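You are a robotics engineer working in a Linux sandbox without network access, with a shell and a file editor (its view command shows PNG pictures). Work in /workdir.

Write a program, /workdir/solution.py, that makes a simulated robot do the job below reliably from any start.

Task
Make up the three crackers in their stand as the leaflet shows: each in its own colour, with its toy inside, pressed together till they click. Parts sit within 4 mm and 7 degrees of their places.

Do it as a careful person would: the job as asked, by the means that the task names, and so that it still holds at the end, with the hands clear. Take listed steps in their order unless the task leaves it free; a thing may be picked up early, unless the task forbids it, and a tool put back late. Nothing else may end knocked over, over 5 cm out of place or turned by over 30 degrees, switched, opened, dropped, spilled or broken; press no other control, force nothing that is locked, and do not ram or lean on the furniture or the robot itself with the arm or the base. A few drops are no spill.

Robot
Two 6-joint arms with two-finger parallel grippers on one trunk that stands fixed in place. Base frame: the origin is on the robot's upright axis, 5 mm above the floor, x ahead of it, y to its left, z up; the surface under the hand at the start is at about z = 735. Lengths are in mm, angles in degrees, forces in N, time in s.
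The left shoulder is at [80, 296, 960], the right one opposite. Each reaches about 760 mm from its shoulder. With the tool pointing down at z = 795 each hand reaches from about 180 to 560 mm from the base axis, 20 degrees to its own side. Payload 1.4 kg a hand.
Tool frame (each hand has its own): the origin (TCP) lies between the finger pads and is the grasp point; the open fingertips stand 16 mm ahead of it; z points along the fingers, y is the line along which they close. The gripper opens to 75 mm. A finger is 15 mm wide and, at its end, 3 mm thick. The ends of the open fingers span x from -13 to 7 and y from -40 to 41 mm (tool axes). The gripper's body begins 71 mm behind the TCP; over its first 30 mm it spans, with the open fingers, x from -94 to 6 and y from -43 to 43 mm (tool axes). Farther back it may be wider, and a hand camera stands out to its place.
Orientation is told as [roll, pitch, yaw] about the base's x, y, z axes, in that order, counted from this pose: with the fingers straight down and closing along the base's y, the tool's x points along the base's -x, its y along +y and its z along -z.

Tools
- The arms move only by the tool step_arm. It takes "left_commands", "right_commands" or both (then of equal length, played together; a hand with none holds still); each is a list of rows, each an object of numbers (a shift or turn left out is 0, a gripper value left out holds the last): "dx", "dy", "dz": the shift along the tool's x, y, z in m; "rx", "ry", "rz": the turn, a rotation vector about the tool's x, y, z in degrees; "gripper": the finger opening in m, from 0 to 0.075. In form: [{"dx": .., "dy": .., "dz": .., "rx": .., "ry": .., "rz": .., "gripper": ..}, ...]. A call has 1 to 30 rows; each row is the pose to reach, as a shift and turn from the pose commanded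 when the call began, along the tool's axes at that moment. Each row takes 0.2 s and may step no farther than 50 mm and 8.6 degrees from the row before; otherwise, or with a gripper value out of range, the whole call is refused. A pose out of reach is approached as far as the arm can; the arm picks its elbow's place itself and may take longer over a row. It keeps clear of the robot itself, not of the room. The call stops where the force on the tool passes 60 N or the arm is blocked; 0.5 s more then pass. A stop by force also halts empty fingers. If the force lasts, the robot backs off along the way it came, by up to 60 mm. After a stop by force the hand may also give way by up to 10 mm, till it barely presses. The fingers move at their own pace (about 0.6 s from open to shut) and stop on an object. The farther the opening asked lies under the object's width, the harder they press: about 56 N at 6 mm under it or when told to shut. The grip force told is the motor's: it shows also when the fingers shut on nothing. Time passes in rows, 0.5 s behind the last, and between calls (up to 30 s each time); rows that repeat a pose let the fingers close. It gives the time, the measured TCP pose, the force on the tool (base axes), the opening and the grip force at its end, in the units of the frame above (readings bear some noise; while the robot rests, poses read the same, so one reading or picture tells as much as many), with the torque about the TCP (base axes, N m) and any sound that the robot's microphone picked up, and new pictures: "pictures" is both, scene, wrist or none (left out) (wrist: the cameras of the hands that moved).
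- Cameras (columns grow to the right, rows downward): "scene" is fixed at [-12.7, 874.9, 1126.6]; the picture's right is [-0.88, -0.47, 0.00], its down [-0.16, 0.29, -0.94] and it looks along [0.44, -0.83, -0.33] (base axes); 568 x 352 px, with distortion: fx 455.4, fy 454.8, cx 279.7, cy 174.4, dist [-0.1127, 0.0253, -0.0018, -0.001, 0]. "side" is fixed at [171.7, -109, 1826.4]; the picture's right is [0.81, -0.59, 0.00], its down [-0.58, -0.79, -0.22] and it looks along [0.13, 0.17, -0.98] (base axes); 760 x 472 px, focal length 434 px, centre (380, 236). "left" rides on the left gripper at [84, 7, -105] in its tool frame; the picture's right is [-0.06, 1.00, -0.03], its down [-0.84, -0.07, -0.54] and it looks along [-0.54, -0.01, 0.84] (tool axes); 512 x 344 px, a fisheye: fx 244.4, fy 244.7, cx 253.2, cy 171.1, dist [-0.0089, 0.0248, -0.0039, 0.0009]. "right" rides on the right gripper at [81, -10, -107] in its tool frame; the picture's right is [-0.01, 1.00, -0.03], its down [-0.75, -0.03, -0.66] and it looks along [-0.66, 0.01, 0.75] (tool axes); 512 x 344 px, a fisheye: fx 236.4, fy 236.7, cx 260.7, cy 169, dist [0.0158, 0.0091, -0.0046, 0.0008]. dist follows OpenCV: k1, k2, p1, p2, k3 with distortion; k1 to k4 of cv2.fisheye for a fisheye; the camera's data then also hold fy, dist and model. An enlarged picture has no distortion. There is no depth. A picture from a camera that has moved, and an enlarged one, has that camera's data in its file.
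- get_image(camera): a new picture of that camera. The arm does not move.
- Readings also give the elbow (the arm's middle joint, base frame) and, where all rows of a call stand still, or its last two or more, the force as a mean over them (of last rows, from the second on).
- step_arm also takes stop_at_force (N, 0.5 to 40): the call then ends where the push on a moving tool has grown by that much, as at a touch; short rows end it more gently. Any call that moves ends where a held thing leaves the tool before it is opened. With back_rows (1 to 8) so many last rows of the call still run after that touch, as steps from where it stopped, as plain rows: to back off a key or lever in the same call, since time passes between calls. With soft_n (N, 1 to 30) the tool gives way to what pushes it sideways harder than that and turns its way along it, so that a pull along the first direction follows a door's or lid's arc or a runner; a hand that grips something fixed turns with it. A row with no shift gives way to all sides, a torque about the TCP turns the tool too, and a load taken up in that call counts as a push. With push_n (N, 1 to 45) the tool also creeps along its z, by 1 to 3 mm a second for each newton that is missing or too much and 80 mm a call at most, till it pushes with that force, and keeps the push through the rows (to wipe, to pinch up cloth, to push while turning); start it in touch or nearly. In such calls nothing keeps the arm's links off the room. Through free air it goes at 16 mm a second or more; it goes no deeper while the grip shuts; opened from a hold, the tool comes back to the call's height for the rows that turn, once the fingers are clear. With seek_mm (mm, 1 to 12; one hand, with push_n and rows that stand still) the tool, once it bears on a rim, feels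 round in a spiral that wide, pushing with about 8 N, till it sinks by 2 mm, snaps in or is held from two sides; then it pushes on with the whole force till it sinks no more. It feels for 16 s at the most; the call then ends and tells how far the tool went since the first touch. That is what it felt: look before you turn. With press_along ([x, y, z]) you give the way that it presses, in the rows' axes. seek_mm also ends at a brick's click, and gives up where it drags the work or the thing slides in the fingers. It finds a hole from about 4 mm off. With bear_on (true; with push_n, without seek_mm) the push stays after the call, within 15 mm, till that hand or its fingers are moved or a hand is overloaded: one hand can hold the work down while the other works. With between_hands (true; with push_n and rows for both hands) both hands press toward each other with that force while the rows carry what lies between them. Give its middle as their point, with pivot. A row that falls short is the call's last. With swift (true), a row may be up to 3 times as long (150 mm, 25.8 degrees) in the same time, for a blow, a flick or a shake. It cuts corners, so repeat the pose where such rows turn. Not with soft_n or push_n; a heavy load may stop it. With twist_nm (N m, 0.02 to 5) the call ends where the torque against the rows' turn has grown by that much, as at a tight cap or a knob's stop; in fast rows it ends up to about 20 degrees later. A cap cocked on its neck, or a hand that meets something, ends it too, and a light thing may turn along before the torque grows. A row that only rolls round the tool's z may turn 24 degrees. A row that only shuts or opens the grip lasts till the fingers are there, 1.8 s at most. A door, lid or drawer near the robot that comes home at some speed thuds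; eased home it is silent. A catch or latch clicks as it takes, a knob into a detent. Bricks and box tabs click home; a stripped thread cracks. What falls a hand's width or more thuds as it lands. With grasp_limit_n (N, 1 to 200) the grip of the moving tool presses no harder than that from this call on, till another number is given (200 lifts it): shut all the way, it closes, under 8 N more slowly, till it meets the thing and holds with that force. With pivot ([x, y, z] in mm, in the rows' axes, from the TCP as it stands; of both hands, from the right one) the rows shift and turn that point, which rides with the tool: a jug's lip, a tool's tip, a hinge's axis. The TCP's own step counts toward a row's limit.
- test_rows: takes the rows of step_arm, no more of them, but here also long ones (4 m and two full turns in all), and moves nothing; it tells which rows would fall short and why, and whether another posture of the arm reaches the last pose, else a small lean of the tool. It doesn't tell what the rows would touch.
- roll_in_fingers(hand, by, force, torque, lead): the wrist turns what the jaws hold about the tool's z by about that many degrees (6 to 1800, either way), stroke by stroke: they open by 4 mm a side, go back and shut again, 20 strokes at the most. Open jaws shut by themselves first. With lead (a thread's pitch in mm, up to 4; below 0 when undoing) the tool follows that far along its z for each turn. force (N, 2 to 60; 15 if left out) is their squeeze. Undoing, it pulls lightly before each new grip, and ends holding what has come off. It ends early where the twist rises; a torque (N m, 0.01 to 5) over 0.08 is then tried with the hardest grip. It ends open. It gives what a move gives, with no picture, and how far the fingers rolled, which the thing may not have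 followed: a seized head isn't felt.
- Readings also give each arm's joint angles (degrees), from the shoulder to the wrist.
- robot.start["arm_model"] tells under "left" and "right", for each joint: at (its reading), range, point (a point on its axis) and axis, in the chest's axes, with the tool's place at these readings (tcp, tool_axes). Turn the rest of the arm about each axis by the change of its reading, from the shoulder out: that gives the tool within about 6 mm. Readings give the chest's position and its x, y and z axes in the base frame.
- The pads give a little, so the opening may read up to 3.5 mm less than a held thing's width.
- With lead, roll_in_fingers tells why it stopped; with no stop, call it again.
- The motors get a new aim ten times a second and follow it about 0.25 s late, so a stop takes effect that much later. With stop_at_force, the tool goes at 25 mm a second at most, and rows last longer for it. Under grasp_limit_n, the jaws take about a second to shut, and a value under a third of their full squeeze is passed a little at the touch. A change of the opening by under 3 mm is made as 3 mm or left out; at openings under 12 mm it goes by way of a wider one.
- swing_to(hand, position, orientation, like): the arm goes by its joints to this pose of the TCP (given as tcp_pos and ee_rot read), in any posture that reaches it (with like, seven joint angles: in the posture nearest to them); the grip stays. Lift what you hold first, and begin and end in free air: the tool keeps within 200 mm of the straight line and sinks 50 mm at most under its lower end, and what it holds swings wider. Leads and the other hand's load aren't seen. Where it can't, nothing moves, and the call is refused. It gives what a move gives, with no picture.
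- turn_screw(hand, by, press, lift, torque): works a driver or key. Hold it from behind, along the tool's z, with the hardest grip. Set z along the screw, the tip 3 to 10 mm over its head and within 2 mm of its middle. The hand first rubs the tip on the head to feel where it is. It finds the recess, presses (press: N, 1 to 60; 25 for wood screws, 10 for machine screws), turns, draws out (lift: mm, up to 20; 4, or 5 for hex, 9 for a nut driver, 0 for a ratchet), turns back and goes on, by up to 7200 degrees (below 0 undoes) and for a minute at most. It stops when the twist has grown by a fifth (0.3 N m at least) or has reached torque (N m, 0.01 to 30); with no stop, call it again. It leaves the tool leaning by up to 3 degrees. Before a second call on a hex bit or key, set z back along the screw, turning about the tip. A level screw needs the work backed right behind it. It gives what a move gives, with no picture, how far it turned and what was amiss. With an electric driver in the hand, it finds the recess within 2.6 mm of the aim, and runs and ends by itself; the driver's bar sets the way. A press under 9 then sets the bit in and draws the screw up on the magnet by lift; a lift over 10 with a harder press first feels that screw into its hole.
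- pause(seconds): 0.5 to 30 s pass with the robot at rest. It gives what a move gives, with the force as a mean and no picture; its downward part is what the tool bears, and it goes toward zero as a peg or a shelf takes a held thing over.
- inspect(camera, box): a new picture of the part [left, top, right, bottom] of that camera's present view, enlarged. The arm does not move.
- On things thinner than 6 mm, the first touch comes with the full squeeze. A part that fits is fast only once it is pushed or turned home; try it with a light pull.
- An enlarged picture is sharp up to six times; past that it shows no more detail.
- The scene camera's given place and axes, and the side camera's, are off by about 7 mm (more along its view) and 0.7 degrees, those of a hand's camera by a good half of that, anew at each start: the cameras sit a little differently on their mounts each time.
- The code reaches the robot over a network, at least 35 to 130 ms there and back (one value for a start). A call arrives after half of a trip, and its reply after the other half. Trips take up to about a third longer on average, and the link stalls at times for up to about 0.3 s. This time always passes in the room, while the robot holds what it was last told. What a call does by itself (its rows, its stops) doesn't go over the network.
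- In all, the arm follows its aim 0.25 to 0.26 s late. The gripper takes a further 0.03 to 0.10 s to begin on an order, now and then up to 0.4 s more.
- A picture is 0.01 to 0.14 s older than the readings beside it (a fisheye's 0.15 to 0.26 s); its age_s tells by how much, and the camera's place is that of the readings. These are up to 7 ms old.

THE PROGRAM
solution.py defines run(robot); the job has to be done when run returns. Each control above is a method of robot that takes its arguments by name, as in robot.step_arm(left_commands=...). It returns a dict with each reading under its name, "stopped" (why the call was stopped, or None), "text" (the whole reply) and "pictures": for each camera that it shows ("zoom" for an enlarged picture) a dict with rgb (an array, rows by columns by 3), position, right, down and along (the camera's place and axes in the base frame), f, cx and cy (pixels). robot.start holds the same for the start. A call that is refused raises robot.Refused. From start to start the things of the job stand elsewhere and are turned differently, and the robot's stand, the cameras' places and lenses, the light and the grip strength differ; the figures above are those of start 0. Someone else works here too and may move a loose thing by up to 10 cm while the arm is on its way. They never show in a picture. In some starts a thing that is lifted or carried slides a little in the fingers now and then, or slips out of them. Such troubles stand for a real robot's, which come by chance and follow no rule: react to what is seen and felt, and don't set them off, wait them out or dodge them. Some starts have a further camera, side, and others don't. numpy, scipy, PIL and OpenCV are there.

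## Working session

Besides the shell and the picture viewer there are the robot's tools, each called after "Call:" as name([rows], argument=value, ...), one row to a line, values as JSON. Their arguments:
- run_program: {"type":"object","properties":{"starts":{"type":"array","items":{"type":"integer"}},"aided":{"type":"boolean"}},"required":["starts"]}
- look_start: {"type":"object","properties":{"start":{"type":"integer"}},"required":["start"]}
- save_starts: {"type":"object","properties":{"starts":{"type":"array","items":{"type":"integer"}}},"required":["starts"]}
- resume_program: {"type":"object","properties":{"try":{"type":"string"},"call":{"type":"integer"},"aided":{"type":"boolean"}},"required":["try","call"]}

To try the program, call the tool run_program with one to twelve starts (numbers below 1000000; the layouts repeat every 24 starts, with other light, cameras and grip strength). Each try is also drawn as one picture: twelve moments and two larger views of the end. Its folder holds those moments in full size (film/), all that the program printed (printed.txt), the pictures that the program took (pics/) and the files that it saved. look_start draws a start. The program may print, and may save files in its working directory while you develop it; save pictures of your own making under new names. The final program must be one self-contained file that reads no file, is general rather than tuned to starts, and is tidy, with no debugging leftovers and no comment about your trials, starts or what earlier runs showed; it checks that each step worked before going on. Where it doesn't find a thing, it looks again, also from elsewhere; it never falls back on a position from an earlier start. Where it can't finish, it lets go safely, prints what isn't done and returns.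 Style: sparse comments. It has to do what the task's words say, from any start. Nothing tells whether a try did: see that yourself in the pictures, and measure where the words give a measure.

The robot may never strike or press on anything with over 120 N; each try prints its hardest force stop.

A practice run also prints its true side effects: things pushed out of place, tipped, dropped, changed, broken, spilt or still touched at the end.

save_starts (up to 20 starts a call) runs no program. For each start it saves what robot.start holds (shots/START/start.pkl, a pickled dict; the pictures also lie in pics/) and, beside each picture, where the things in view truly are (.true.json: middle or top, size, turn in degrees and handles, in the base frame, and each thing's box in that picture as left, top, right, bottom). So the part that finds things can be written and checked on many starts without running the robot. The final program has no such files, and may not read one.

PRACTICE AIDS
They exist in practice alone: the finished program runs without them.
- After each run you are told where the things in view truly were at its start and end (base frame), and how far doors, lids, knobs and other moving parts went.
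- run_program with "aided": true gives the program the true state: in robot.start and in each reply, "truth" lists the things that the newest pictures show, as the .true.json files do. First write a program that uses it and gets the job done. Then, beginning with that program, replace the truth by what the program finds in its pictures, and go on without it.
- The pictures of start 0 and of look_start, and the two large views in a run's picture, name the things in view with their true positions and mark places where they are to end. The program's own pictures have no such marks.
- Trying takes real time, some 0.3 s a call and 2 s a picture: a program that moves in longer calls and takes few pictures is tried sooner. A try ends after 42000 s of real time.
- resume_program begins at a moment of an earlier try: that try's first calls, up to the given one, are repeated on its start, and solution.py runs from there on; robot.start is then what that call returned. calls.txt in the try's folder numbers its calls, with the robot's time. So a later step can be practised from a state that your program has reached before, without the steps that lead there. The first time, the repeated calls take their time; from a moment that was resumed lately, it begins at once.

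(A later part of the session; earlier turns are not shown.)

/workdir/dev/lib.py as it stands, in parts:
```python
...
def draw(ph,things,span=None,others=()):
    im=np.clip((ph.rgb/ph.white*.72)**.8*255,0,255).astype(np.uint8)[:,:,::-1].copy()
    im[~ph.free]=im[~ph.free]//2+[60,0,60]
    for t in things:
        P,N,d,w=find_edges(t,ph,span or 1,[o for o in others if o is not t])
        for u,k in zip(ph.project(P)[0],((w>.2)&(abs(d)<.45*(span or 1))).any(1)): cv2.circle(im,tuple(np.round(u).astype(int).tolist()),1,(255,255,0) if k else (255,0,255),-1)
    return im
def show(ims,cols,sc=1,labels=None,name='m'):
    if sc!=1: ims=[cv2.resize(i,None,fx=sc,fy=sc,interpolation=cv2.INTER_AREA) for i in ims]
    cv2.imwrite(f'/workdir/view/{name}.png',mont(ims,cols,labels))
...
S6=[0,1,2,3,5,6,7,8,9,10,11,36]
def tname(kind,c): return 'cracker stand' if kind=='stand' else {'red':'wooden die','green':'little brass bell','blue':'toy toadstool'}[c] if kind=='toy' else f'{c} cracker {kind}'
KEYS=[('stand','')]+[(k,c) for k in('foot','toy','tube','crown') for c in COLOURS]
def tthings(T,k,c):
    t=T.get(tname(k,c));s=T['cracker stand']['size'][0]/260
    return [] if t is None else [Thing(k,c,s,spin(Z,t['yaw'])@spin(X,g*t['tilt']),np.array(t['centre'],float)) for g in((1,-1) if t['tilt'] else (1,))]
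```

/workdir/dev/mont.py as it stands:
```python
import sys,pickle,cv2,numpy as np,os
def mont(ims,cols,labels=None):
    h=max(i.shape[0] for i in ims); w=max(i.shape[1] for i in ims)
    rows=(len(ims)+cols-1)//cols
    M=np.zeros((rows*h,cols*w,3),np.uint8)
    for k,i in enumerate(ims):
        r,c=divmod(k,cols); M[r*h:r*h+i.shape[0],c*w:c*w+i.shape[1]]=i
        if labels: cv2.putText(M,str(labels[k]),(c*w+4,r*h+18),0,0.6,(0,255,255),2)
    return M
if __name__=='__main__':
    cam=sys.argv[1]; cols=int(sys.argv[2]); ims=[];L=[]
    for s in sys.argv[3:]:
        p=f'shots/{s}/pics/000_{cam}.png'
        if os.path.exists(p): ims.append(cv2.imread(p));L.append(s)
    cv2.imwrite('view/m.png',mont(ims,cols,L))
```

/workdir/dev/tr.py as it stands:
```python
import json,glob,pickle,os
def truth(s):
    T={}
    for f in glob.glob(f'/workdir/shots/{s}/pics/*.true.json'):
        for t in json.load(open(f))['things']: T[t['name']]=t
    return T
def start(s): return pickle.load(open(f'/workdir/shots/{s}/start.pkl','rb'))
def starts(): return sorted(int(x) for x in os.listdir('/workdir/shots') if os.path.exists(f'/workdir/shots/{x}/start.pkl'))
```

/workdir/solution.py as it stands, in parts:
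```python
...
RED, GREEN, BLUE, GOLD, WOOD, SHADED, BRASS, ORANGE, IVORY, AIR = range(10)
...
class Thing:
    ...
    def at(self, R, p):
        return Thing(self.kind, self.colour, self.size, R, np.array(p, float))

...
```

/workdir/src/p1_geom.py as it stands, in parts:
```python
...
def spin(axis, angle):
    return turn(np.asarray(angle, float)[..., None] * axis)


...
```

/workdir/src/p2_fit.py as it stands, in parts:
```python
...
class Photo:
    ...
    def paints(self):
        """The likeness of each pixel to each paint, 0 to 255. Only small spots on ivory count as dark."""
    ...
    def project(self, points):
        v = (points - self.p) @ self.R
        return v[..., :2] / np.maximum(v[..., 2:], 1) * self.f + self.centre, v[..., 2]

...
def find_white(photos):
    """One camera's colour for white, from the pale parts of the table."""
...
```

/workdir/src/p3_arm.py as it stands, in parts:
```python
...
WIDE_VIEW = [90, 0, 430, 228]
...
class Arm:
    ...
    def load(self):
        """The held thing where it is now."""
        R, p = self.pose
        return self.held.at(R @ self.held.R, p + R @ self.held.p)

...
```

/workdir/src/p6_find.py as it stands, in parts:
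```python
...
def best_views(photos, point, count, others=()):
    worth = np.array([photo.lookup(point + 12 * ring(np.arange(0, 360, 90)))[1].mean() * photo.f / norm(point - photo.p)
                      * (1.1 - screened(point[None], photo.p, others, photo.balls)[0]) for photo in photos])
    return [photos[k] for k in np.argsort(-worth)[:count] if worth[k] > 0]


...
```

```bash
cd /workdir && cat dev/x0.py dev/t_plan.py; ls /tmp/*.pkl; head -40 dev/base.py
```

```text
# ---------------------------------------------------------------- experiment
import time
np.set_printoptions(precision=2,suppress=True,linewidth=170)
SURVEY=np.array([[26, 23, 81, 82, 33, -77],[-23, 0, 83, 84, -17, -64],[-42, 3, 123, 77, -31, 28],[-17, 31, 76, 83, -27, 64],[-16, -11, 86, 83, -4, 32],[3, -18, 129, 47, 30, 67],[41, 21, 68, 77, 26, 73]],float)
PARK=np.array([55,-15,105,75,0,0.])
def mirrored(arm,q): s=-SIDE[arm.hand];return q*[s,1,1,1,s,s]
def tname(kind,c): return 'cracker stand' if kind=='stand' else {'red':'wooden die','green':'little brass bell','blue':'toy toadstool'}[c] if kind=='toy' else f'{c} cracker {kind}'
KEYS=[('stand','')]+[(k,c) for k in('foot','toy','tube','crown') for c in COLOURS]
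def tthings(T,k,c):
    t=T.get(tname(k,c));s=T['cracker stand']['size'][0]/260
    return [] if t is None else [Thing(k,c,s,spin(Z,t['yaw'])@spin(X,g*t['tilt']),np.array(t['centre'],float)) for g in((1,-1) if t['tilt'] else (1,))]
N=[0]
def draw(ph,things,tag,others=()):
    im=ph.rgb[:,:,::-1].copy()
    for t in things:
        P,_,d,w=find_edges(t,ph,1,[o for o in others if o.key!=t.key])
        for u,k in zip(ph.project(P)[0],(w>.2)&(abs(d)<.45)): cv2.circle(im,tuple(np.round(u).astype(int).tolist()),2,(255,255,0) if k else (255,0,255),-1)
    N[0]+=1;cv2.imwrite(f'd{N[0]:03d}_{tag}.png'.replace(' ','_'),im)
def tell(robot,*keys):
    T={t['name']:t for t in robot.get_image(camera='scene')['truth']}
    print('   TRUE',[(k,T[tname(*k)]['centre'],T[tname(*k)]['tilt']) for k in keys if tname(*k) in T])
def line(arm,R,p,step=8,**k):
    R0,p0=arm.pose;w=turn_of(R@R0.T);t=np.linspace(0,1,int(max(norm(p-p0)/step,norm(w)/4))+2)[1:,None]
    arm.follow(arm.solve(turn(t*w)@R0,p0+t*(p-p0)),**k)
def settle(arm,R,p,point=np.zeros(3),tol=.7,tries=8):
    E=[]
    for i in range(tries):
        line(arm,R,p);R1,p1=arm.pose;e=p1+R1@point-p-R@point;E.append(norm(e*[1,1,.5]))
        if E[-1]<tol:break
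    print('   settle',np.array(E),e,'F',arm.force);return e
def squeeze(arm,o,**k): arm.send([arm.aim]*3,o,**k)
def run(robot):
    arms=[Arm(robot,h) for h in SIDE];room=Room(arms);W=[];T={t['name']:t for t in robot.start['truth']}
    for q in SURVEY:
        for a in arms:a.follow(mirrored(a,q));a.send([a.aim]);W.append(a.photo())
    for a in arms:a.follow(mirrored(a,PARK))
    pts=calibrate(arms,W)
    for k,c in KEYS:
        r=[fit(t,[p for p in W if norm(p.p-t.p)<600],spans=(20,12,8,5,3,2),noise=.4) for t in tthings(T,k,c)]
        if r:room.add(max(r,key=lambda a:a[1])[0])
    st=room.add(fit(room.things['stand',''],[p for p in W],spans=(3,2),noise=.4,loose=(20,)*6+(3,))[0]);room.size=st.size
    for t in room.things.values():t.size=st.size
    room.floor=st.p[2]-st.height/2;room.leaflets=find_leaflets(pts,room.floor);b=T['cracker board'];room.mat=spin(Z,b['yaw'])[:2,:2],np.array(b['centre'][:2]),np.array(b['size'][:2])/2
    for kind,c in TODO:
        goal=seat(room,kind,c);thing=room.things[kind,c];gR,gp,gc=grips(goal);push=25*(kind in('tube','crown'))
        PK=[Options(room,a,thing,gR,gp) for a in arms];PL=[Options(room,a,goal,gR,gp,np.isfinite(k.cost),push=push) for a,k in zip(arms,PK)]
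        tot=np.array([a.cost+b.cost+gc for a,b in zip(PK,PL)]);i,g=np.unravel_index(tot.argmin(),tot.shape);arm,pk,pl=arms[i],PK[i],PL[i]
        print('==',thing,arm.hand,tot.min(),'lean',angle(pk.R[g][:,2],-Z),angle(pl.R[g][:,2],-Z),'q',arm.solve(pl.R[g],pl.p[g]))
        if not np.isfinite(tot.min()):
            if kind=='toy':continue
            break
        R,p,op=pk.R[g],pk.p[g],pk.opening[g]
        arm.follow(room.route(arm,arm.solve(R,p-BACK_OFF*R[:,2]),op),opening=op);arm.send([arm.aim])
        ph=arm.close_up([thing]);f,s=fit(thing,[ph],room.others(thing),loose=(20,20,2,20,20,20,1e-3));draw(ph,[f],f'see {thing}');print('   seen',f.p-thing.p,s);room.add(f);p=p+f.p-thing.p
        settle(arm,R,p-30*R[:,2],tol=1.5);settle(arm,R,p,tol=1,tries=4)
        squeeze(arm,0,grasp_limit_n=GRIP[kind]);arm.hold(f);del room.things[f.key];print('   gap',arm.gap,2*f.radius,arm.reply[arm.hand+'_gripper_force'])
        line(arm,R,p+40*Z);arm.send([arm.aim])
        def inhand(ph):
            old=arm.held;f,s=fit(arm.load,[ph],room.things.values(),loose=(5,5,5,20,20,20,1e-3));arm.hold(f);print('   held',arm.held.p,arm.held.axis,'moved',arm.held.p-old.p,angle(arm.held.axis,old.axis),s,'gap',arm.gap);return f
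        ph=arm.close_up([arm.load]);draw(ph,[inhand(ph)],f'held {thing}')
        def over(h):
            R=align(pl.R[g]@arm.held.axis,Z)@pl.R[g];return R,goal.p+Z*h-R@arm.held.p
        depth={'foot':12,'toy':0,'tube':PLUG,'crown':PLUG}[kind]*room.size;uk={'foot':('stand',''),'toy':('foot',c),'tube':('foot',c),'crown':('tube',c)}[kind]
        arm.follow(room.route(arm,arm.solve(*over(50)),arm.gap),pace=.7);arm.send([arm.aim])
        for h in(None,depth+5):
            tip=arm.held.p-arm.held.axis*thing.height/2
            if h:settle(arm,*over(depth+32),tip,tol=1.5);settle(arm,*over(h),tip)
            u=room.things[uk];ph=arm.close_up([arm.load,goal if kind=='foot' else u],25 if kind=='foot' else 8);f=inhand(ph)
            u2,s=fit(u,[ph],room.others(u)+[f],loose=(5,5,1.5,1,1,2,1e-3));print('   under',u2.p-u.p,angle(u2.axis,Z),s);room.add(u2);draw(ph,[f,u2],f'over {thing}',[f,u2]);goal=seat(room,kind,c)
        tip=arm.held.p-arm.held.axis*thing.height/2;arm.clicked=False
        for h in np.arange(depth+2.5,-1.5,-2):
            e=settle(arm,*over(h),tip,tol=.6,tries=6 if h>depth else 3);print('  h',h,arm.clicked)
            if e[2]>2.5:break
        tell(robot,thing.key,uk)
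        if kind!='toy':
            hz=arm.load.p[2]-goal.p[2];R0,p0=arm.pose;lead=arm.lag.mean(0).copy()
            for F in [3,6,9,12,15,18,22,26,30,35,40][:3 if kind=='foot' else 20]:
              for rep in range(2):
                p1=p0.copy();p1[2]=arm.pose[1][2];qg=arm.solve(R0,p1);err=qg-arm.joints;lead+=.6*err
                arm.send([arm.q+err+lead-F*np.degrees(jacobian(arm.hand,arm.joints,arm.load.p)[:,2])/STIFFNESS],pace=.5)
                print('   press',F,arm.force,'h',arm.load.p-goal.p,'tilt %.1f'%angle(arm.load.axis,Z),'lead',lead,arm.clicked)
                if arm.clicked and rep==0:print([l for l in arm.reply['text'].split('\n') if 'click' in l],[k for k in arm.reply if 'ound' in k])
              if arm.clicked:break
            tell(robot,thing.key,uk)
            arm.send([arm.q+arm.lag.mean(0)],pace=.4);print('   relax',arm.force,arm.load.p-goal.p)
        op=pl.opening[g];squeeze(arm,op);arm.held=None;room.add(goal);R,p=arm.pose;line(arm,R,p-BACK_OFF*R[:,2]);arm.send([arm.aim])
        ph=arm.close_up([goal]);f,s=fit(goal,[ph],room.others(goal));draw(ph,[f],f'set {thing}',room.others(goal));print('   set',f.p-goal.p,angle(f.axis,Z),s)
        tell(robot,thing.key,uk)
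        arm.follow(room.route(arm,mirrored(arm,PARK),op))
    print(' '*3000)
GRIP={'foot':25,'toy':12,'tube':25,'crown':40}
TODO=[(k,'blue') for k in('foot','toy','tube','crown')]
from lib import *
import tr,types
def wedge(L,floor):
    u=ring(L['yaw']);f=np.cross(Z,u);f=-f*np.sign(f[0]);c=np.array(L['centre']);foot=c+f*99;foot[2]=floor-9;n=f*.866+Z/2
    return np.array([n,u,-u,Z]),np.array([n@foot+1,u@c+214,-u@c+214,floor+268])
def room_of(s):
    T=tr.truth(s);rb=types.SimpleNamespace(start=tr.start(s));arms=[Arm(rb,h) for h in SIDE];room=Room(arms);b=T['cracker board']
    for a in arms:a.q=np.array([-60*SIDE[a.hand],-20,100,70,0,0.])
    room.floor=b['foot_top_z'][1];room.mat=spin(Z,b['yaw'])[:2,:2],np.array(b['centre'][:2]),np.array(b['size'][:2])/2
    room.leaflets=[wedge(T['cracker leaflet'],room.floor)] if 'cracker leaflet' in T else []
    for k,c in KEYS:
        for t in tthings(T,k,c)[:1]:room.add(t);room.size=t.size
    return room,arms,T
if __name__=='__main__':
  for s in map(int,sys.argv[1:]):
    room,arms,T=room_of(s);t0=time.time();out=[]
    for k,c in KEYS[1:]:
        goal=seat(room,k,c);gR,gp,gc=grips(goal);PL=[Options(room,a,goal,gR,gp,push=25*(k in('tube','crown'))) for a in arms];r=[]
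        for t in tthings(T,k,c):
            PK=[Options(room,a,t,gR,gp) for a in arms];tot=np.array([a.cost+b.cost+gc for a,b in zip(PK,PL)])
            r.append('%.0f'%tot.min() if np.isfinite(tot.min()) else 'NOPICK' if not np.isfinite([a.cost for a in PK]).any() else 'NOPLACE' if not np.isfinite([a.cost for a in PL]).any() else 're')
        out.append('/'.join(r));room.add(goal)
    print(s,'%.0fs'%(time.time()-t0),' | '.join(' '.join(out[i:i+3]) for i in(0,3,6,9)),flush=True)
/tmp/al0.pkl
/tmp/al1.pkl
/tmp/al10.pkl
/tmp/al11.pkl
/tmp/al2.pkl
/tmp/al3.pkl
/tmp/al36.pkl
/tmp/al5.pkl
/tmp/al6.pkl
/tmp/al7.pkl
/tmp/al8.pkl
/tmp/al9.pkl
/tmp/c0.pkl
/tmp/c1.pkl
/tmp/c10.pkl
/tmp/c11.pkl
/tmp/c2.pkl
/tmp/c3.pkl
/tmp/c36.pkl
/tmp/c5.pkl
/tmp/c6.pkl
/tmp/c7.pkl
/tmp/c8.pkl
/tmp/c9.pkl
import numpy as np, cv2, pickle, time, os, sys
from scipy.spatial.transform import Rotation as Rot
np.set_printoptions(precision=2,suppress=True,linewidth=170)
DOWN=np.diag([-1.,1,-1])
def rot_of(e): return Rot.from_euler('xyz',e,degrees=True).as_matrix()@DOWN
def eul_of(R): return Rot.from_matrix(R@DOWN).as_euler('xyz',degrees=True)
def rv(v): return Rot.from_rotvec(v,degrees=True).as_matrix()
def vr(R): return Rot.from_matrix(R).as_rotvec(degrees=True)
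Rx=lambda a:rv([a,0,0]);Ry=lambda a:rv([0,a,0]);Rz=lambda a:rv([0,0,a])
SG={'left':-1,'right':1}
def q_in(h,q): s=SG[h];return np.array([s*q[0],q[1],q[3],q[4],s*(q[5]-90),s*q[6]])
def q_out(h,a): s=SG[h];return [s*a[0],a[1],0,a[2],a[3],90+s*a[4],s*a[5]]
def fk(h,a,full=False):
    B=np.array([60,-300*SG[h],960.]);R1=Rz(a[0]);S=B+R1@[20,0,0];R2=R1@Ry(a[1]);E=S+R2@[0,0,264];R3=R2@Ry(a[2]-90);W=E+R3@[245,0,60]
    R4=R3@Ry(a[3]-90);V=W+R4@[0,0,-74];R5=R4@DOWN@Rx(a[4]);R=R5@Rz(a[5]);p=V+R@[44,0,166.3]
    if full: return R,p,np.array([B,S,E,W,V,V]),np.array([R1[:,2],R1[:,1],R1[:,1],R1[:,1],R5[:,0],R[:,2]])
    return R,p
def ik(h,R,p):
    V=p-R@[44,0,166.3]-[60,-300*SG[h],960.];a1=np.arctan2(V[1],V[0]);M=Rz(np.degrees(a1)).T@R
    psi=np.arctan2(M[0,2],M[2,2])%(2*np.pi);a5=-np.arcsin(M[1,2]);a6=np.arctan2(M[1,0],M[1,1])
    r=np.hypot(V[0],V[1])-20-74*np.sin(psi);z=V[2]-74*np.cos(psi);L=np.hypot(245,60);d=np.hypot(r,z)
    c=(d*d-264**2-L*L)/(2*264*L)
    if abs(c)>1: return None
    b=np.arccos(c);a2=np.arctan2(r,z)-np.arctan2(L*np.sin(b),264+L*c);a3=b+np.arctan2(60,245)
    a=np.degrees([a1,a2,a3,psi-a2-a3,a5,a6])
    if (a<[-148,-88,2,-88,-88,-118]).any() or (a>[148,118,175,88,88,118]).any(): return None
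    return a
class Log:
    def __init__(s,robot): s.r=robot;s.L=[('start',{},robot.start)];s.start=robot.start;s.Refused=robot.Refused;s.last=robot.start
    def __getattr__(s,n):
        def f(**k):
            o=getattr(s.r,n)(**k);s.L.append((n,k,o))
            if 'left_tcp_pos' in o: s.last=o
            return o
        return f
    def save(s): pickle.dump([(n,k,dict(o)) for n,k,o in s.L],open('log.pkl','wb'))
class Arm:
    def __init__(s,rb,h): s.rb=rb;s.h=h;s.R,s.p=s.read()
    def read(s): d=s.rb.last;return rot_of(d[s.h+'_ee_rot']),np.array(d[s.h+'_tcp_pos'])
    def q(s): return q_in(s.h,s.rb.last[s.h+'_joint angles'])
```

View /workdir/start0/pics/000_scene.png

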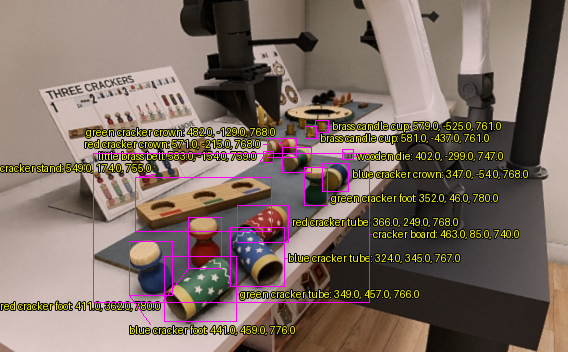

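```bash
cd /workdir/dev && cat > t7.py <<'E'
from lib import *
s=int(sys.argv[1])
arms,P,T,pts=pickle.load(open(f'/tmp/c{s}.pkl','rb'));W=[p for p in P if p.box==WIDE_VIEW]
print(W[0].rgb.shape,W[0].f,[p.p.round() for p in W]);print([(p.box,p.rgb.shape,round(p.f)) for p in P if p.box!=WIDE_VIEW])
show([draw(p,[]) for p in W],4,.6)
for n,t in T.items():print(n,{k:v for k,v in t.items() if k in('centre','size','yaw','tilt')})
E
python t7.py 3
```

```text
(512, 512, 3) 255.2 [array([ 413.,  328., 1149.]), array([ 417., -331., 1151.]), array([ 245.,  133., 1141.]), array([ 247., -126., 1143.]), array([ 221.,  279., 1087.]), array([ 211., -274., 1082.]), array([ 431.,  325., 1109.]), array([ 424., -320., 1109.]), array([ 230.,  340., 1187.]), array([ 222., -330., 1185.]), array([ 281.,  387., 1000.]), array([ 275., -385.,  999.]), array([ 293.,  615., 1090.]), array([ 288., -607., 1091.])]
[([281, 32, 350, 102], (512, 512, 3), 1349), ([161, 46, 198, 83], (512, 512, 3), 1910), ([203, 51, 266, 114], (512, 512, 3), 1563), ([147, 103, 338, 294], (512, 512, 3), 534), ([187, 17, 253, 82], (512, 512, 3), 1451), ([269, 22, 329, 82], (512, 512, 3), 1526), ([248, 56, 281, 89], (512, 512, 3), 1910), ([206, 15, 266, 75], (512, 512, 3), 1388)]
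cracker stand {'centre': [364.0, -49.0, 753.0], 'size': [280.0, 90.0, 22.0], 'yaw': -168.0, 'tilt': 0}
red cracker foot {'centre': [389.0, 323.0, 778.0], 'size': [48.0, 48.0, 71.0], 'yaw': -178.0, 'tilt': 0}
wooden die {'centre': [212.0, -346.0, 754.0], 'size': [23.0, 23.0, 23.0], 'yaw': -130.0, 'tilt': 0}
green cracker foot {'centre': [240.0, 255.0, 778.0], 'size': [48.0, 48.0, 71.0], 'yaw': -180.0, 'tilt': 0}
little brass bell {'centre': [442.0, -214.0, 758.0], 'size': [27.0, 27.0, 30.0], 'yaw': -4.0, 'tilt': 0}
blue cracker foot {'centre': [482.0, 87.0, 778.0], 'size': [48.0, 48.0, 71.0], 'yaw': -60.0, 'tilt': 0}
toy toadstool {'centre': [345.0, -341.0, 757.0], 'size': [27.0, 27.0, 29.0], 'yaw': -106.0, 'tilt': 0}
red cracker tube {'centre': [278.0, 76.0, 766.0], 'size': [48.0, 47.0, 91.0], 'yaw': 132.0, 'tilt': 90}
red cracker crown {'centre': [352.0, -211.0, 767.0], 'size': [48.0, 48.0, 71.0], 'yaw': 46.0, 'tilt': 90}
green cracker tube {'centre': [509.0, 290.0, 766.0], 'size': [48.0, 47.0, 91.0], 'yaw': 19.0, 'tilt': 90}
green cracker crown {'centre': [437.0, -396.0, 763.0], 'size': [48.0, 48.0, 71.0], 'yaw': -16.0, 'tilt': 99}
blue cracker tube {'centre': [379.0, 213.0, 766.0], 'size': [48.0, 47.0, 91.0], 'yaw': 153.0, 'tilt': 90}
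blue cracker crown {'centre': [443.0, -296.0, 767.0], 'size': [48.0, 48.0, 71.0], 'yaw': 64.0, 'tilt': 91}
cracker board {'centre': [349.0, -7.0, 738.0], 'size': [735.0, 271.0, 8.0], 'yaw': -95.0, 'tilt': 0}
cracker leaflet {'centre': [676.0, 1.0, 867.0], 'size': [420.0, 193.0, 265.0], 'yaw': -95.0, 'tilt': 0}
brass candle cup {'centre': [413.0, -549.0, 760.0], 'size': [40.0, 40.0, 34.0], 'yaw': -57.0, 'tilt': 105}
beeswax candle {'centre': [352.0, -591.0, 749.0], 'size': [19.0, 19.0, 89.0], 'yaw': -111.0, 'tilt': 82}
```

View /workdir/view/m.png

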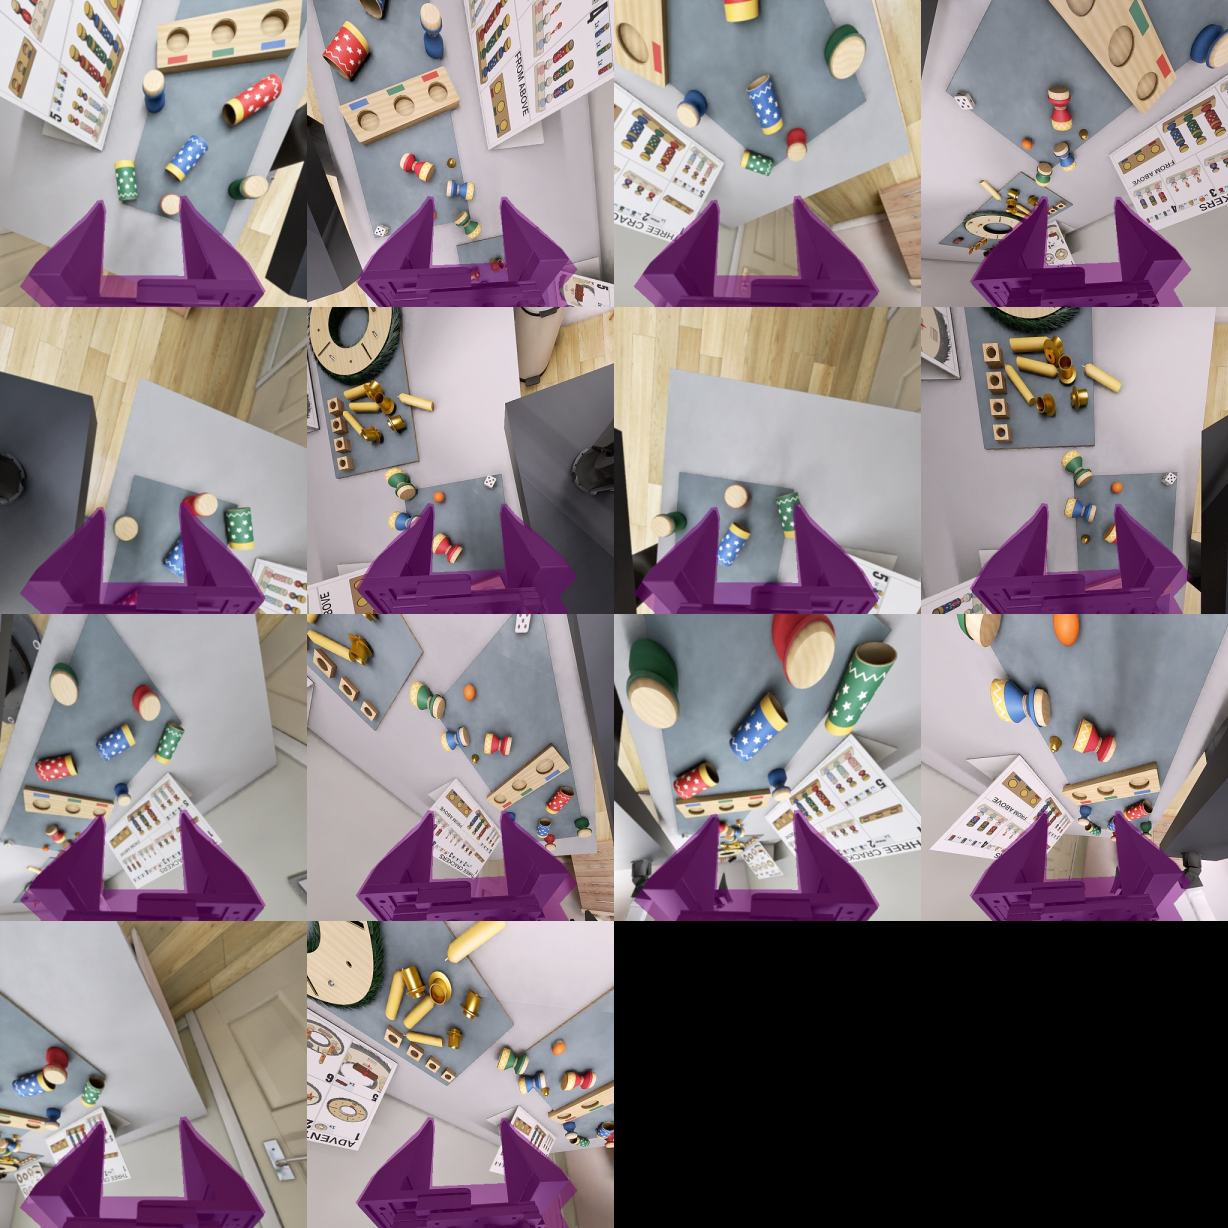

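```bash
cd /workdir/dev && cat >> lib.py <<'E'
def cached(s):
    arms,P,T,pts=pickle.load(open(f'/tmp/c{s}.pkl','rb'));R,t=pickle.load(open(f'/tmp/al{s}.pkl','rb'));W=[p for p in P if p.box==WIDE_VIEW]
    for a in arms:a.white=find_white([p for p in W if p.arm is a])
    for p in P:p.white=p.arm.white
    true=lambda k:[x.at(R.T@x.R,(x.p-t)@R) for x in tthings(T,*k)]
    return arms,P,W,T,pts,true
def crop(ph,p,r,n=96,img=None):
    u,d=ph.project(p);h=r*ph.f/d
    im=np.clip((ph.rgb/ph.white*.72)**.8*255,0,255).astype(np.uint8)[:,:,::-1] if img is None else img
    return cv2.warpAffine(im,np.array([[2*h/n,0,u[0]-h],[0,2*h/n,u[1]-h]]),(n,n),flags=cv2.INTER_CUBIC|cv2.WARP_INVERSE_MAP)
E
cat > t7.py <<'E'
from lib import *
rows=[]
for s in S6:
    arms,P,W,T,pts,true=cached(s);row=[]
    for k,pa in zip(KEYS[4:7],(DARK,BRASS,ORANGE)):
        t=true(k)
        V=best_views(W,t[0].p,3) if t else []
        for i in range(3):row.append(crop(V[i],t[0].p,28,88) if i<len(V) else np.zeros((88,88,3),np.uint8))
        row.append(crop(V[1],t[0].p,28,88,np.dstack([V[1].paints[...,pa]]*3)) if len(V)>1 else row[-1])
    rows.append(np.hstack(row))
cv2.imwrite('/workdir/view/m.png',np.vstack(rows))
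E
python t7.py
```

```text
(no output)
```

View /workdir/view/m.png

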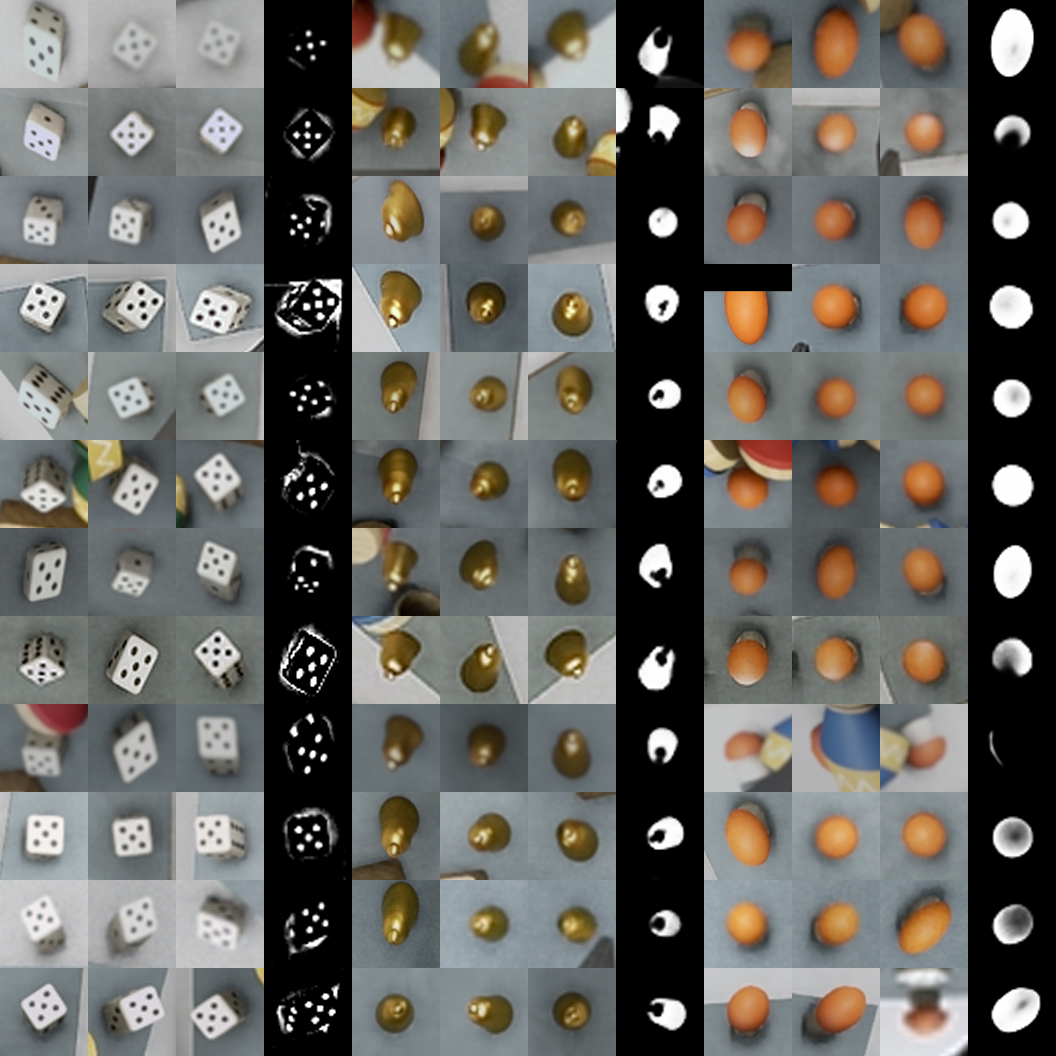

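```bash
cd /workdir/dev && cat tr.py && cat > t7.py <<'E'
from lib import *
import tr
for s in list(range(12))+list(range(13,28))+[36]:
    try:T=tr.truth(s)
    except Exception as e:continue
    b=T['cracker board'];R=spin(Z,b['yaw'])[:2,:2];off=lambda p:(abs((np.array(p[:2])-b['centre'][:2])@R)-np.array(b['size'][:2])/2).max()
    o=[off(T[tname(*k)]['centre']) for k in KEYS if tname(*k) in T]
    print(s,b['size'],b['yaw'],b['centre'][:2],'stand',round(o[0]),'max',round(max(o)),len(o),'other',sorted(round(off(t['centre'])) for n,t in T.items() if 'candle' in n)[:2],'tilts',[(k[0][:2],t['tilt']) for k in KEYS for t in [T.get(tname(*k))] if t and min(abs(t['tilt']-90*(k[0] in('tube','crown'))),99)>3])
E
python t7.py
```

```text
import json,glob,pickle,os
def truth(s):
    T={}
    for f in glob.glob(f'/workdir/shots/{s}/pics/*.true.json'):
        for t in json.load(open(f))['things']: T[t['name']]=t
    return T
def start(s): return pickle.load(open(f'/workdir/shots/{s}/start.pkl','rb'))
def starts(): return sorted(int(x) for x in os.listdir('/workdir/shots') if os.path.exists(f'/workdir/shots/{x}/start.pkl'))
0 [707.0, 270.0, 9.0] -90.0 [463.0, 85.0] stand -49 max 30 13 other [256] tilts [('fo', 15), ('tu', 98), ('tu', 101)]
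1 [710.0, 276.0, 9.0] -96.0 [465.0, 37.0] stand -132 max 32 13 other [] tilts []
2 [748.0, 275.0, 9.0] -85.0 [395.0, 4.0] stand -129 max 0 13 other [110] tilts [('cr', 101)]
3 [735.0, 271.0, 8.0] -95.0 [349.0, -7.0] stand -117 max 12 13 other [] tilts [('cr', 99)]
4 [714.0, 269.0, 9.0] -84.0 [451.0, 45.0] stand -75 max 78 13 other [] tilts []
5 [713.0, 274.0, 9.0] -98.0 [469.0, -89.0] stand -100 max 32 13 other [] tilts [('tu', 100)]
6 [722.0, 288.0, 8.0] -92.0 [393.0, 54.0] stand -53 max 19 13 other [133] tilts [('tu', 97)]
7 [729.0, 269.0, 9.0] -83.0 [401.0, 152.0] stand -86 max -11 13 other [283] tilts []
8 [756.0, 273.0, 9.0] -84.0 [422.0, 117.0] stand -118 max 36 13 other [] tilts [('fo', 50)]
9 [716.0, 275.0, 8.0] -79.0 [417.0, 59.0] stand -113 max 28 13 other [] tilts [('to', 76), ('cr', 81)]
10 [719.0, 278.0, 8.0] -102.0 [364.0, -44.0] stand -100 max -11 13 other [] tilts []
11 [706.0, 269.0, 9.0] -103.0 [396.0, -125.0] stand -106 max 34 13 other [174] tilts [('cr', 100), ('cr', 85)]
13 [709.0, 272.0, 9.0] -97.0 [381.0, -8.0] stand -128 max 35 13 other [228] tilts [('tu', 96), ('tu', 84), ('cr', 77)]
14 [731.0, 284.0, 8.0] -100.0 [473.0, -75.0] stand -120 max 12 13 other [] tilts [('cr', 76)]
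15 [723.0, 285.0, 8.0] -81.0 [388.0, -21.0] stand -96 max 3 13 other [] tilts [('cr', 100)]
16 [730.0, 279.0, 9.0] -92.0 [347.0, 39.0] stand -131 max -12 13 other [127] tilts []
17 [711.0, 272.0, 8.0] -92.0 [447.0, 76.0] stand -110 max 136 13 other [237] tilts [('fo', 14)]
18 [709.0, 281.0, 9.0] -89.0 [518.0, -52.0] stand -94 max 50 13 other [] tilts []
19 [757.0, 285.0, 9.0] -101.0 [363.0, -31.0] stand -62 max -4 13 other [] tilts []
20 [709.0, 277.0, 9.0] -93.0 [443.0, -63.0] stand -98 max 34 13 other [] tilts [('cr', 101)]
21 [735.0, 288.0, 9.0] -95.0 [334.0, -87.0] stand -137 max 43 13 other [109] tilts []
22 [758.0, 274.0, 9.0] -89.0 [371.0, -41.0] stand -99 max -1 13 other [137] tilts []
23 [727.0, 269.0, 9.0] -95.0 [386.0, 14.0] stand -65 max 126 13 other [156] tilts [('to', 76)]
24 [707.0, 270.0, 9.0] -90.0 [463.0, 86.0] stand -49 max 32 13 other [258] tilts [('fo', 15), ('tu', 98), ('tu', 100)]
25 [710.0, 276.0, 9.0] -96.0 [465.0, 37.0] stand -132 max 32 13 other [150, 227] tilts []
26 [748.0, 275.0, 9.0] -85.0 [395.0, 4.0] stand -129 max 0 13 other [110] tilts [('cr', 101)]
27 [735.0, 271.0, 8.0] -95.0 [349.0, -7.0] stand -117 max 9 13 other [] tilts [('cr', 99)]Traceback (most recent call last):
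  File "/workdir/dev/t7.py", line 6, in <module>
    b=T['cracker board'];R=spin(Z,b['yaw'])[:2,:2];off=lambda p:(abs((np.array(p[:2])-b['centre'][:2])@R)-np.array(b['size'][:2])/2).max()
      ~^^^^^^^^^^^^^^^^^
KeyError: 'cracker board'
```

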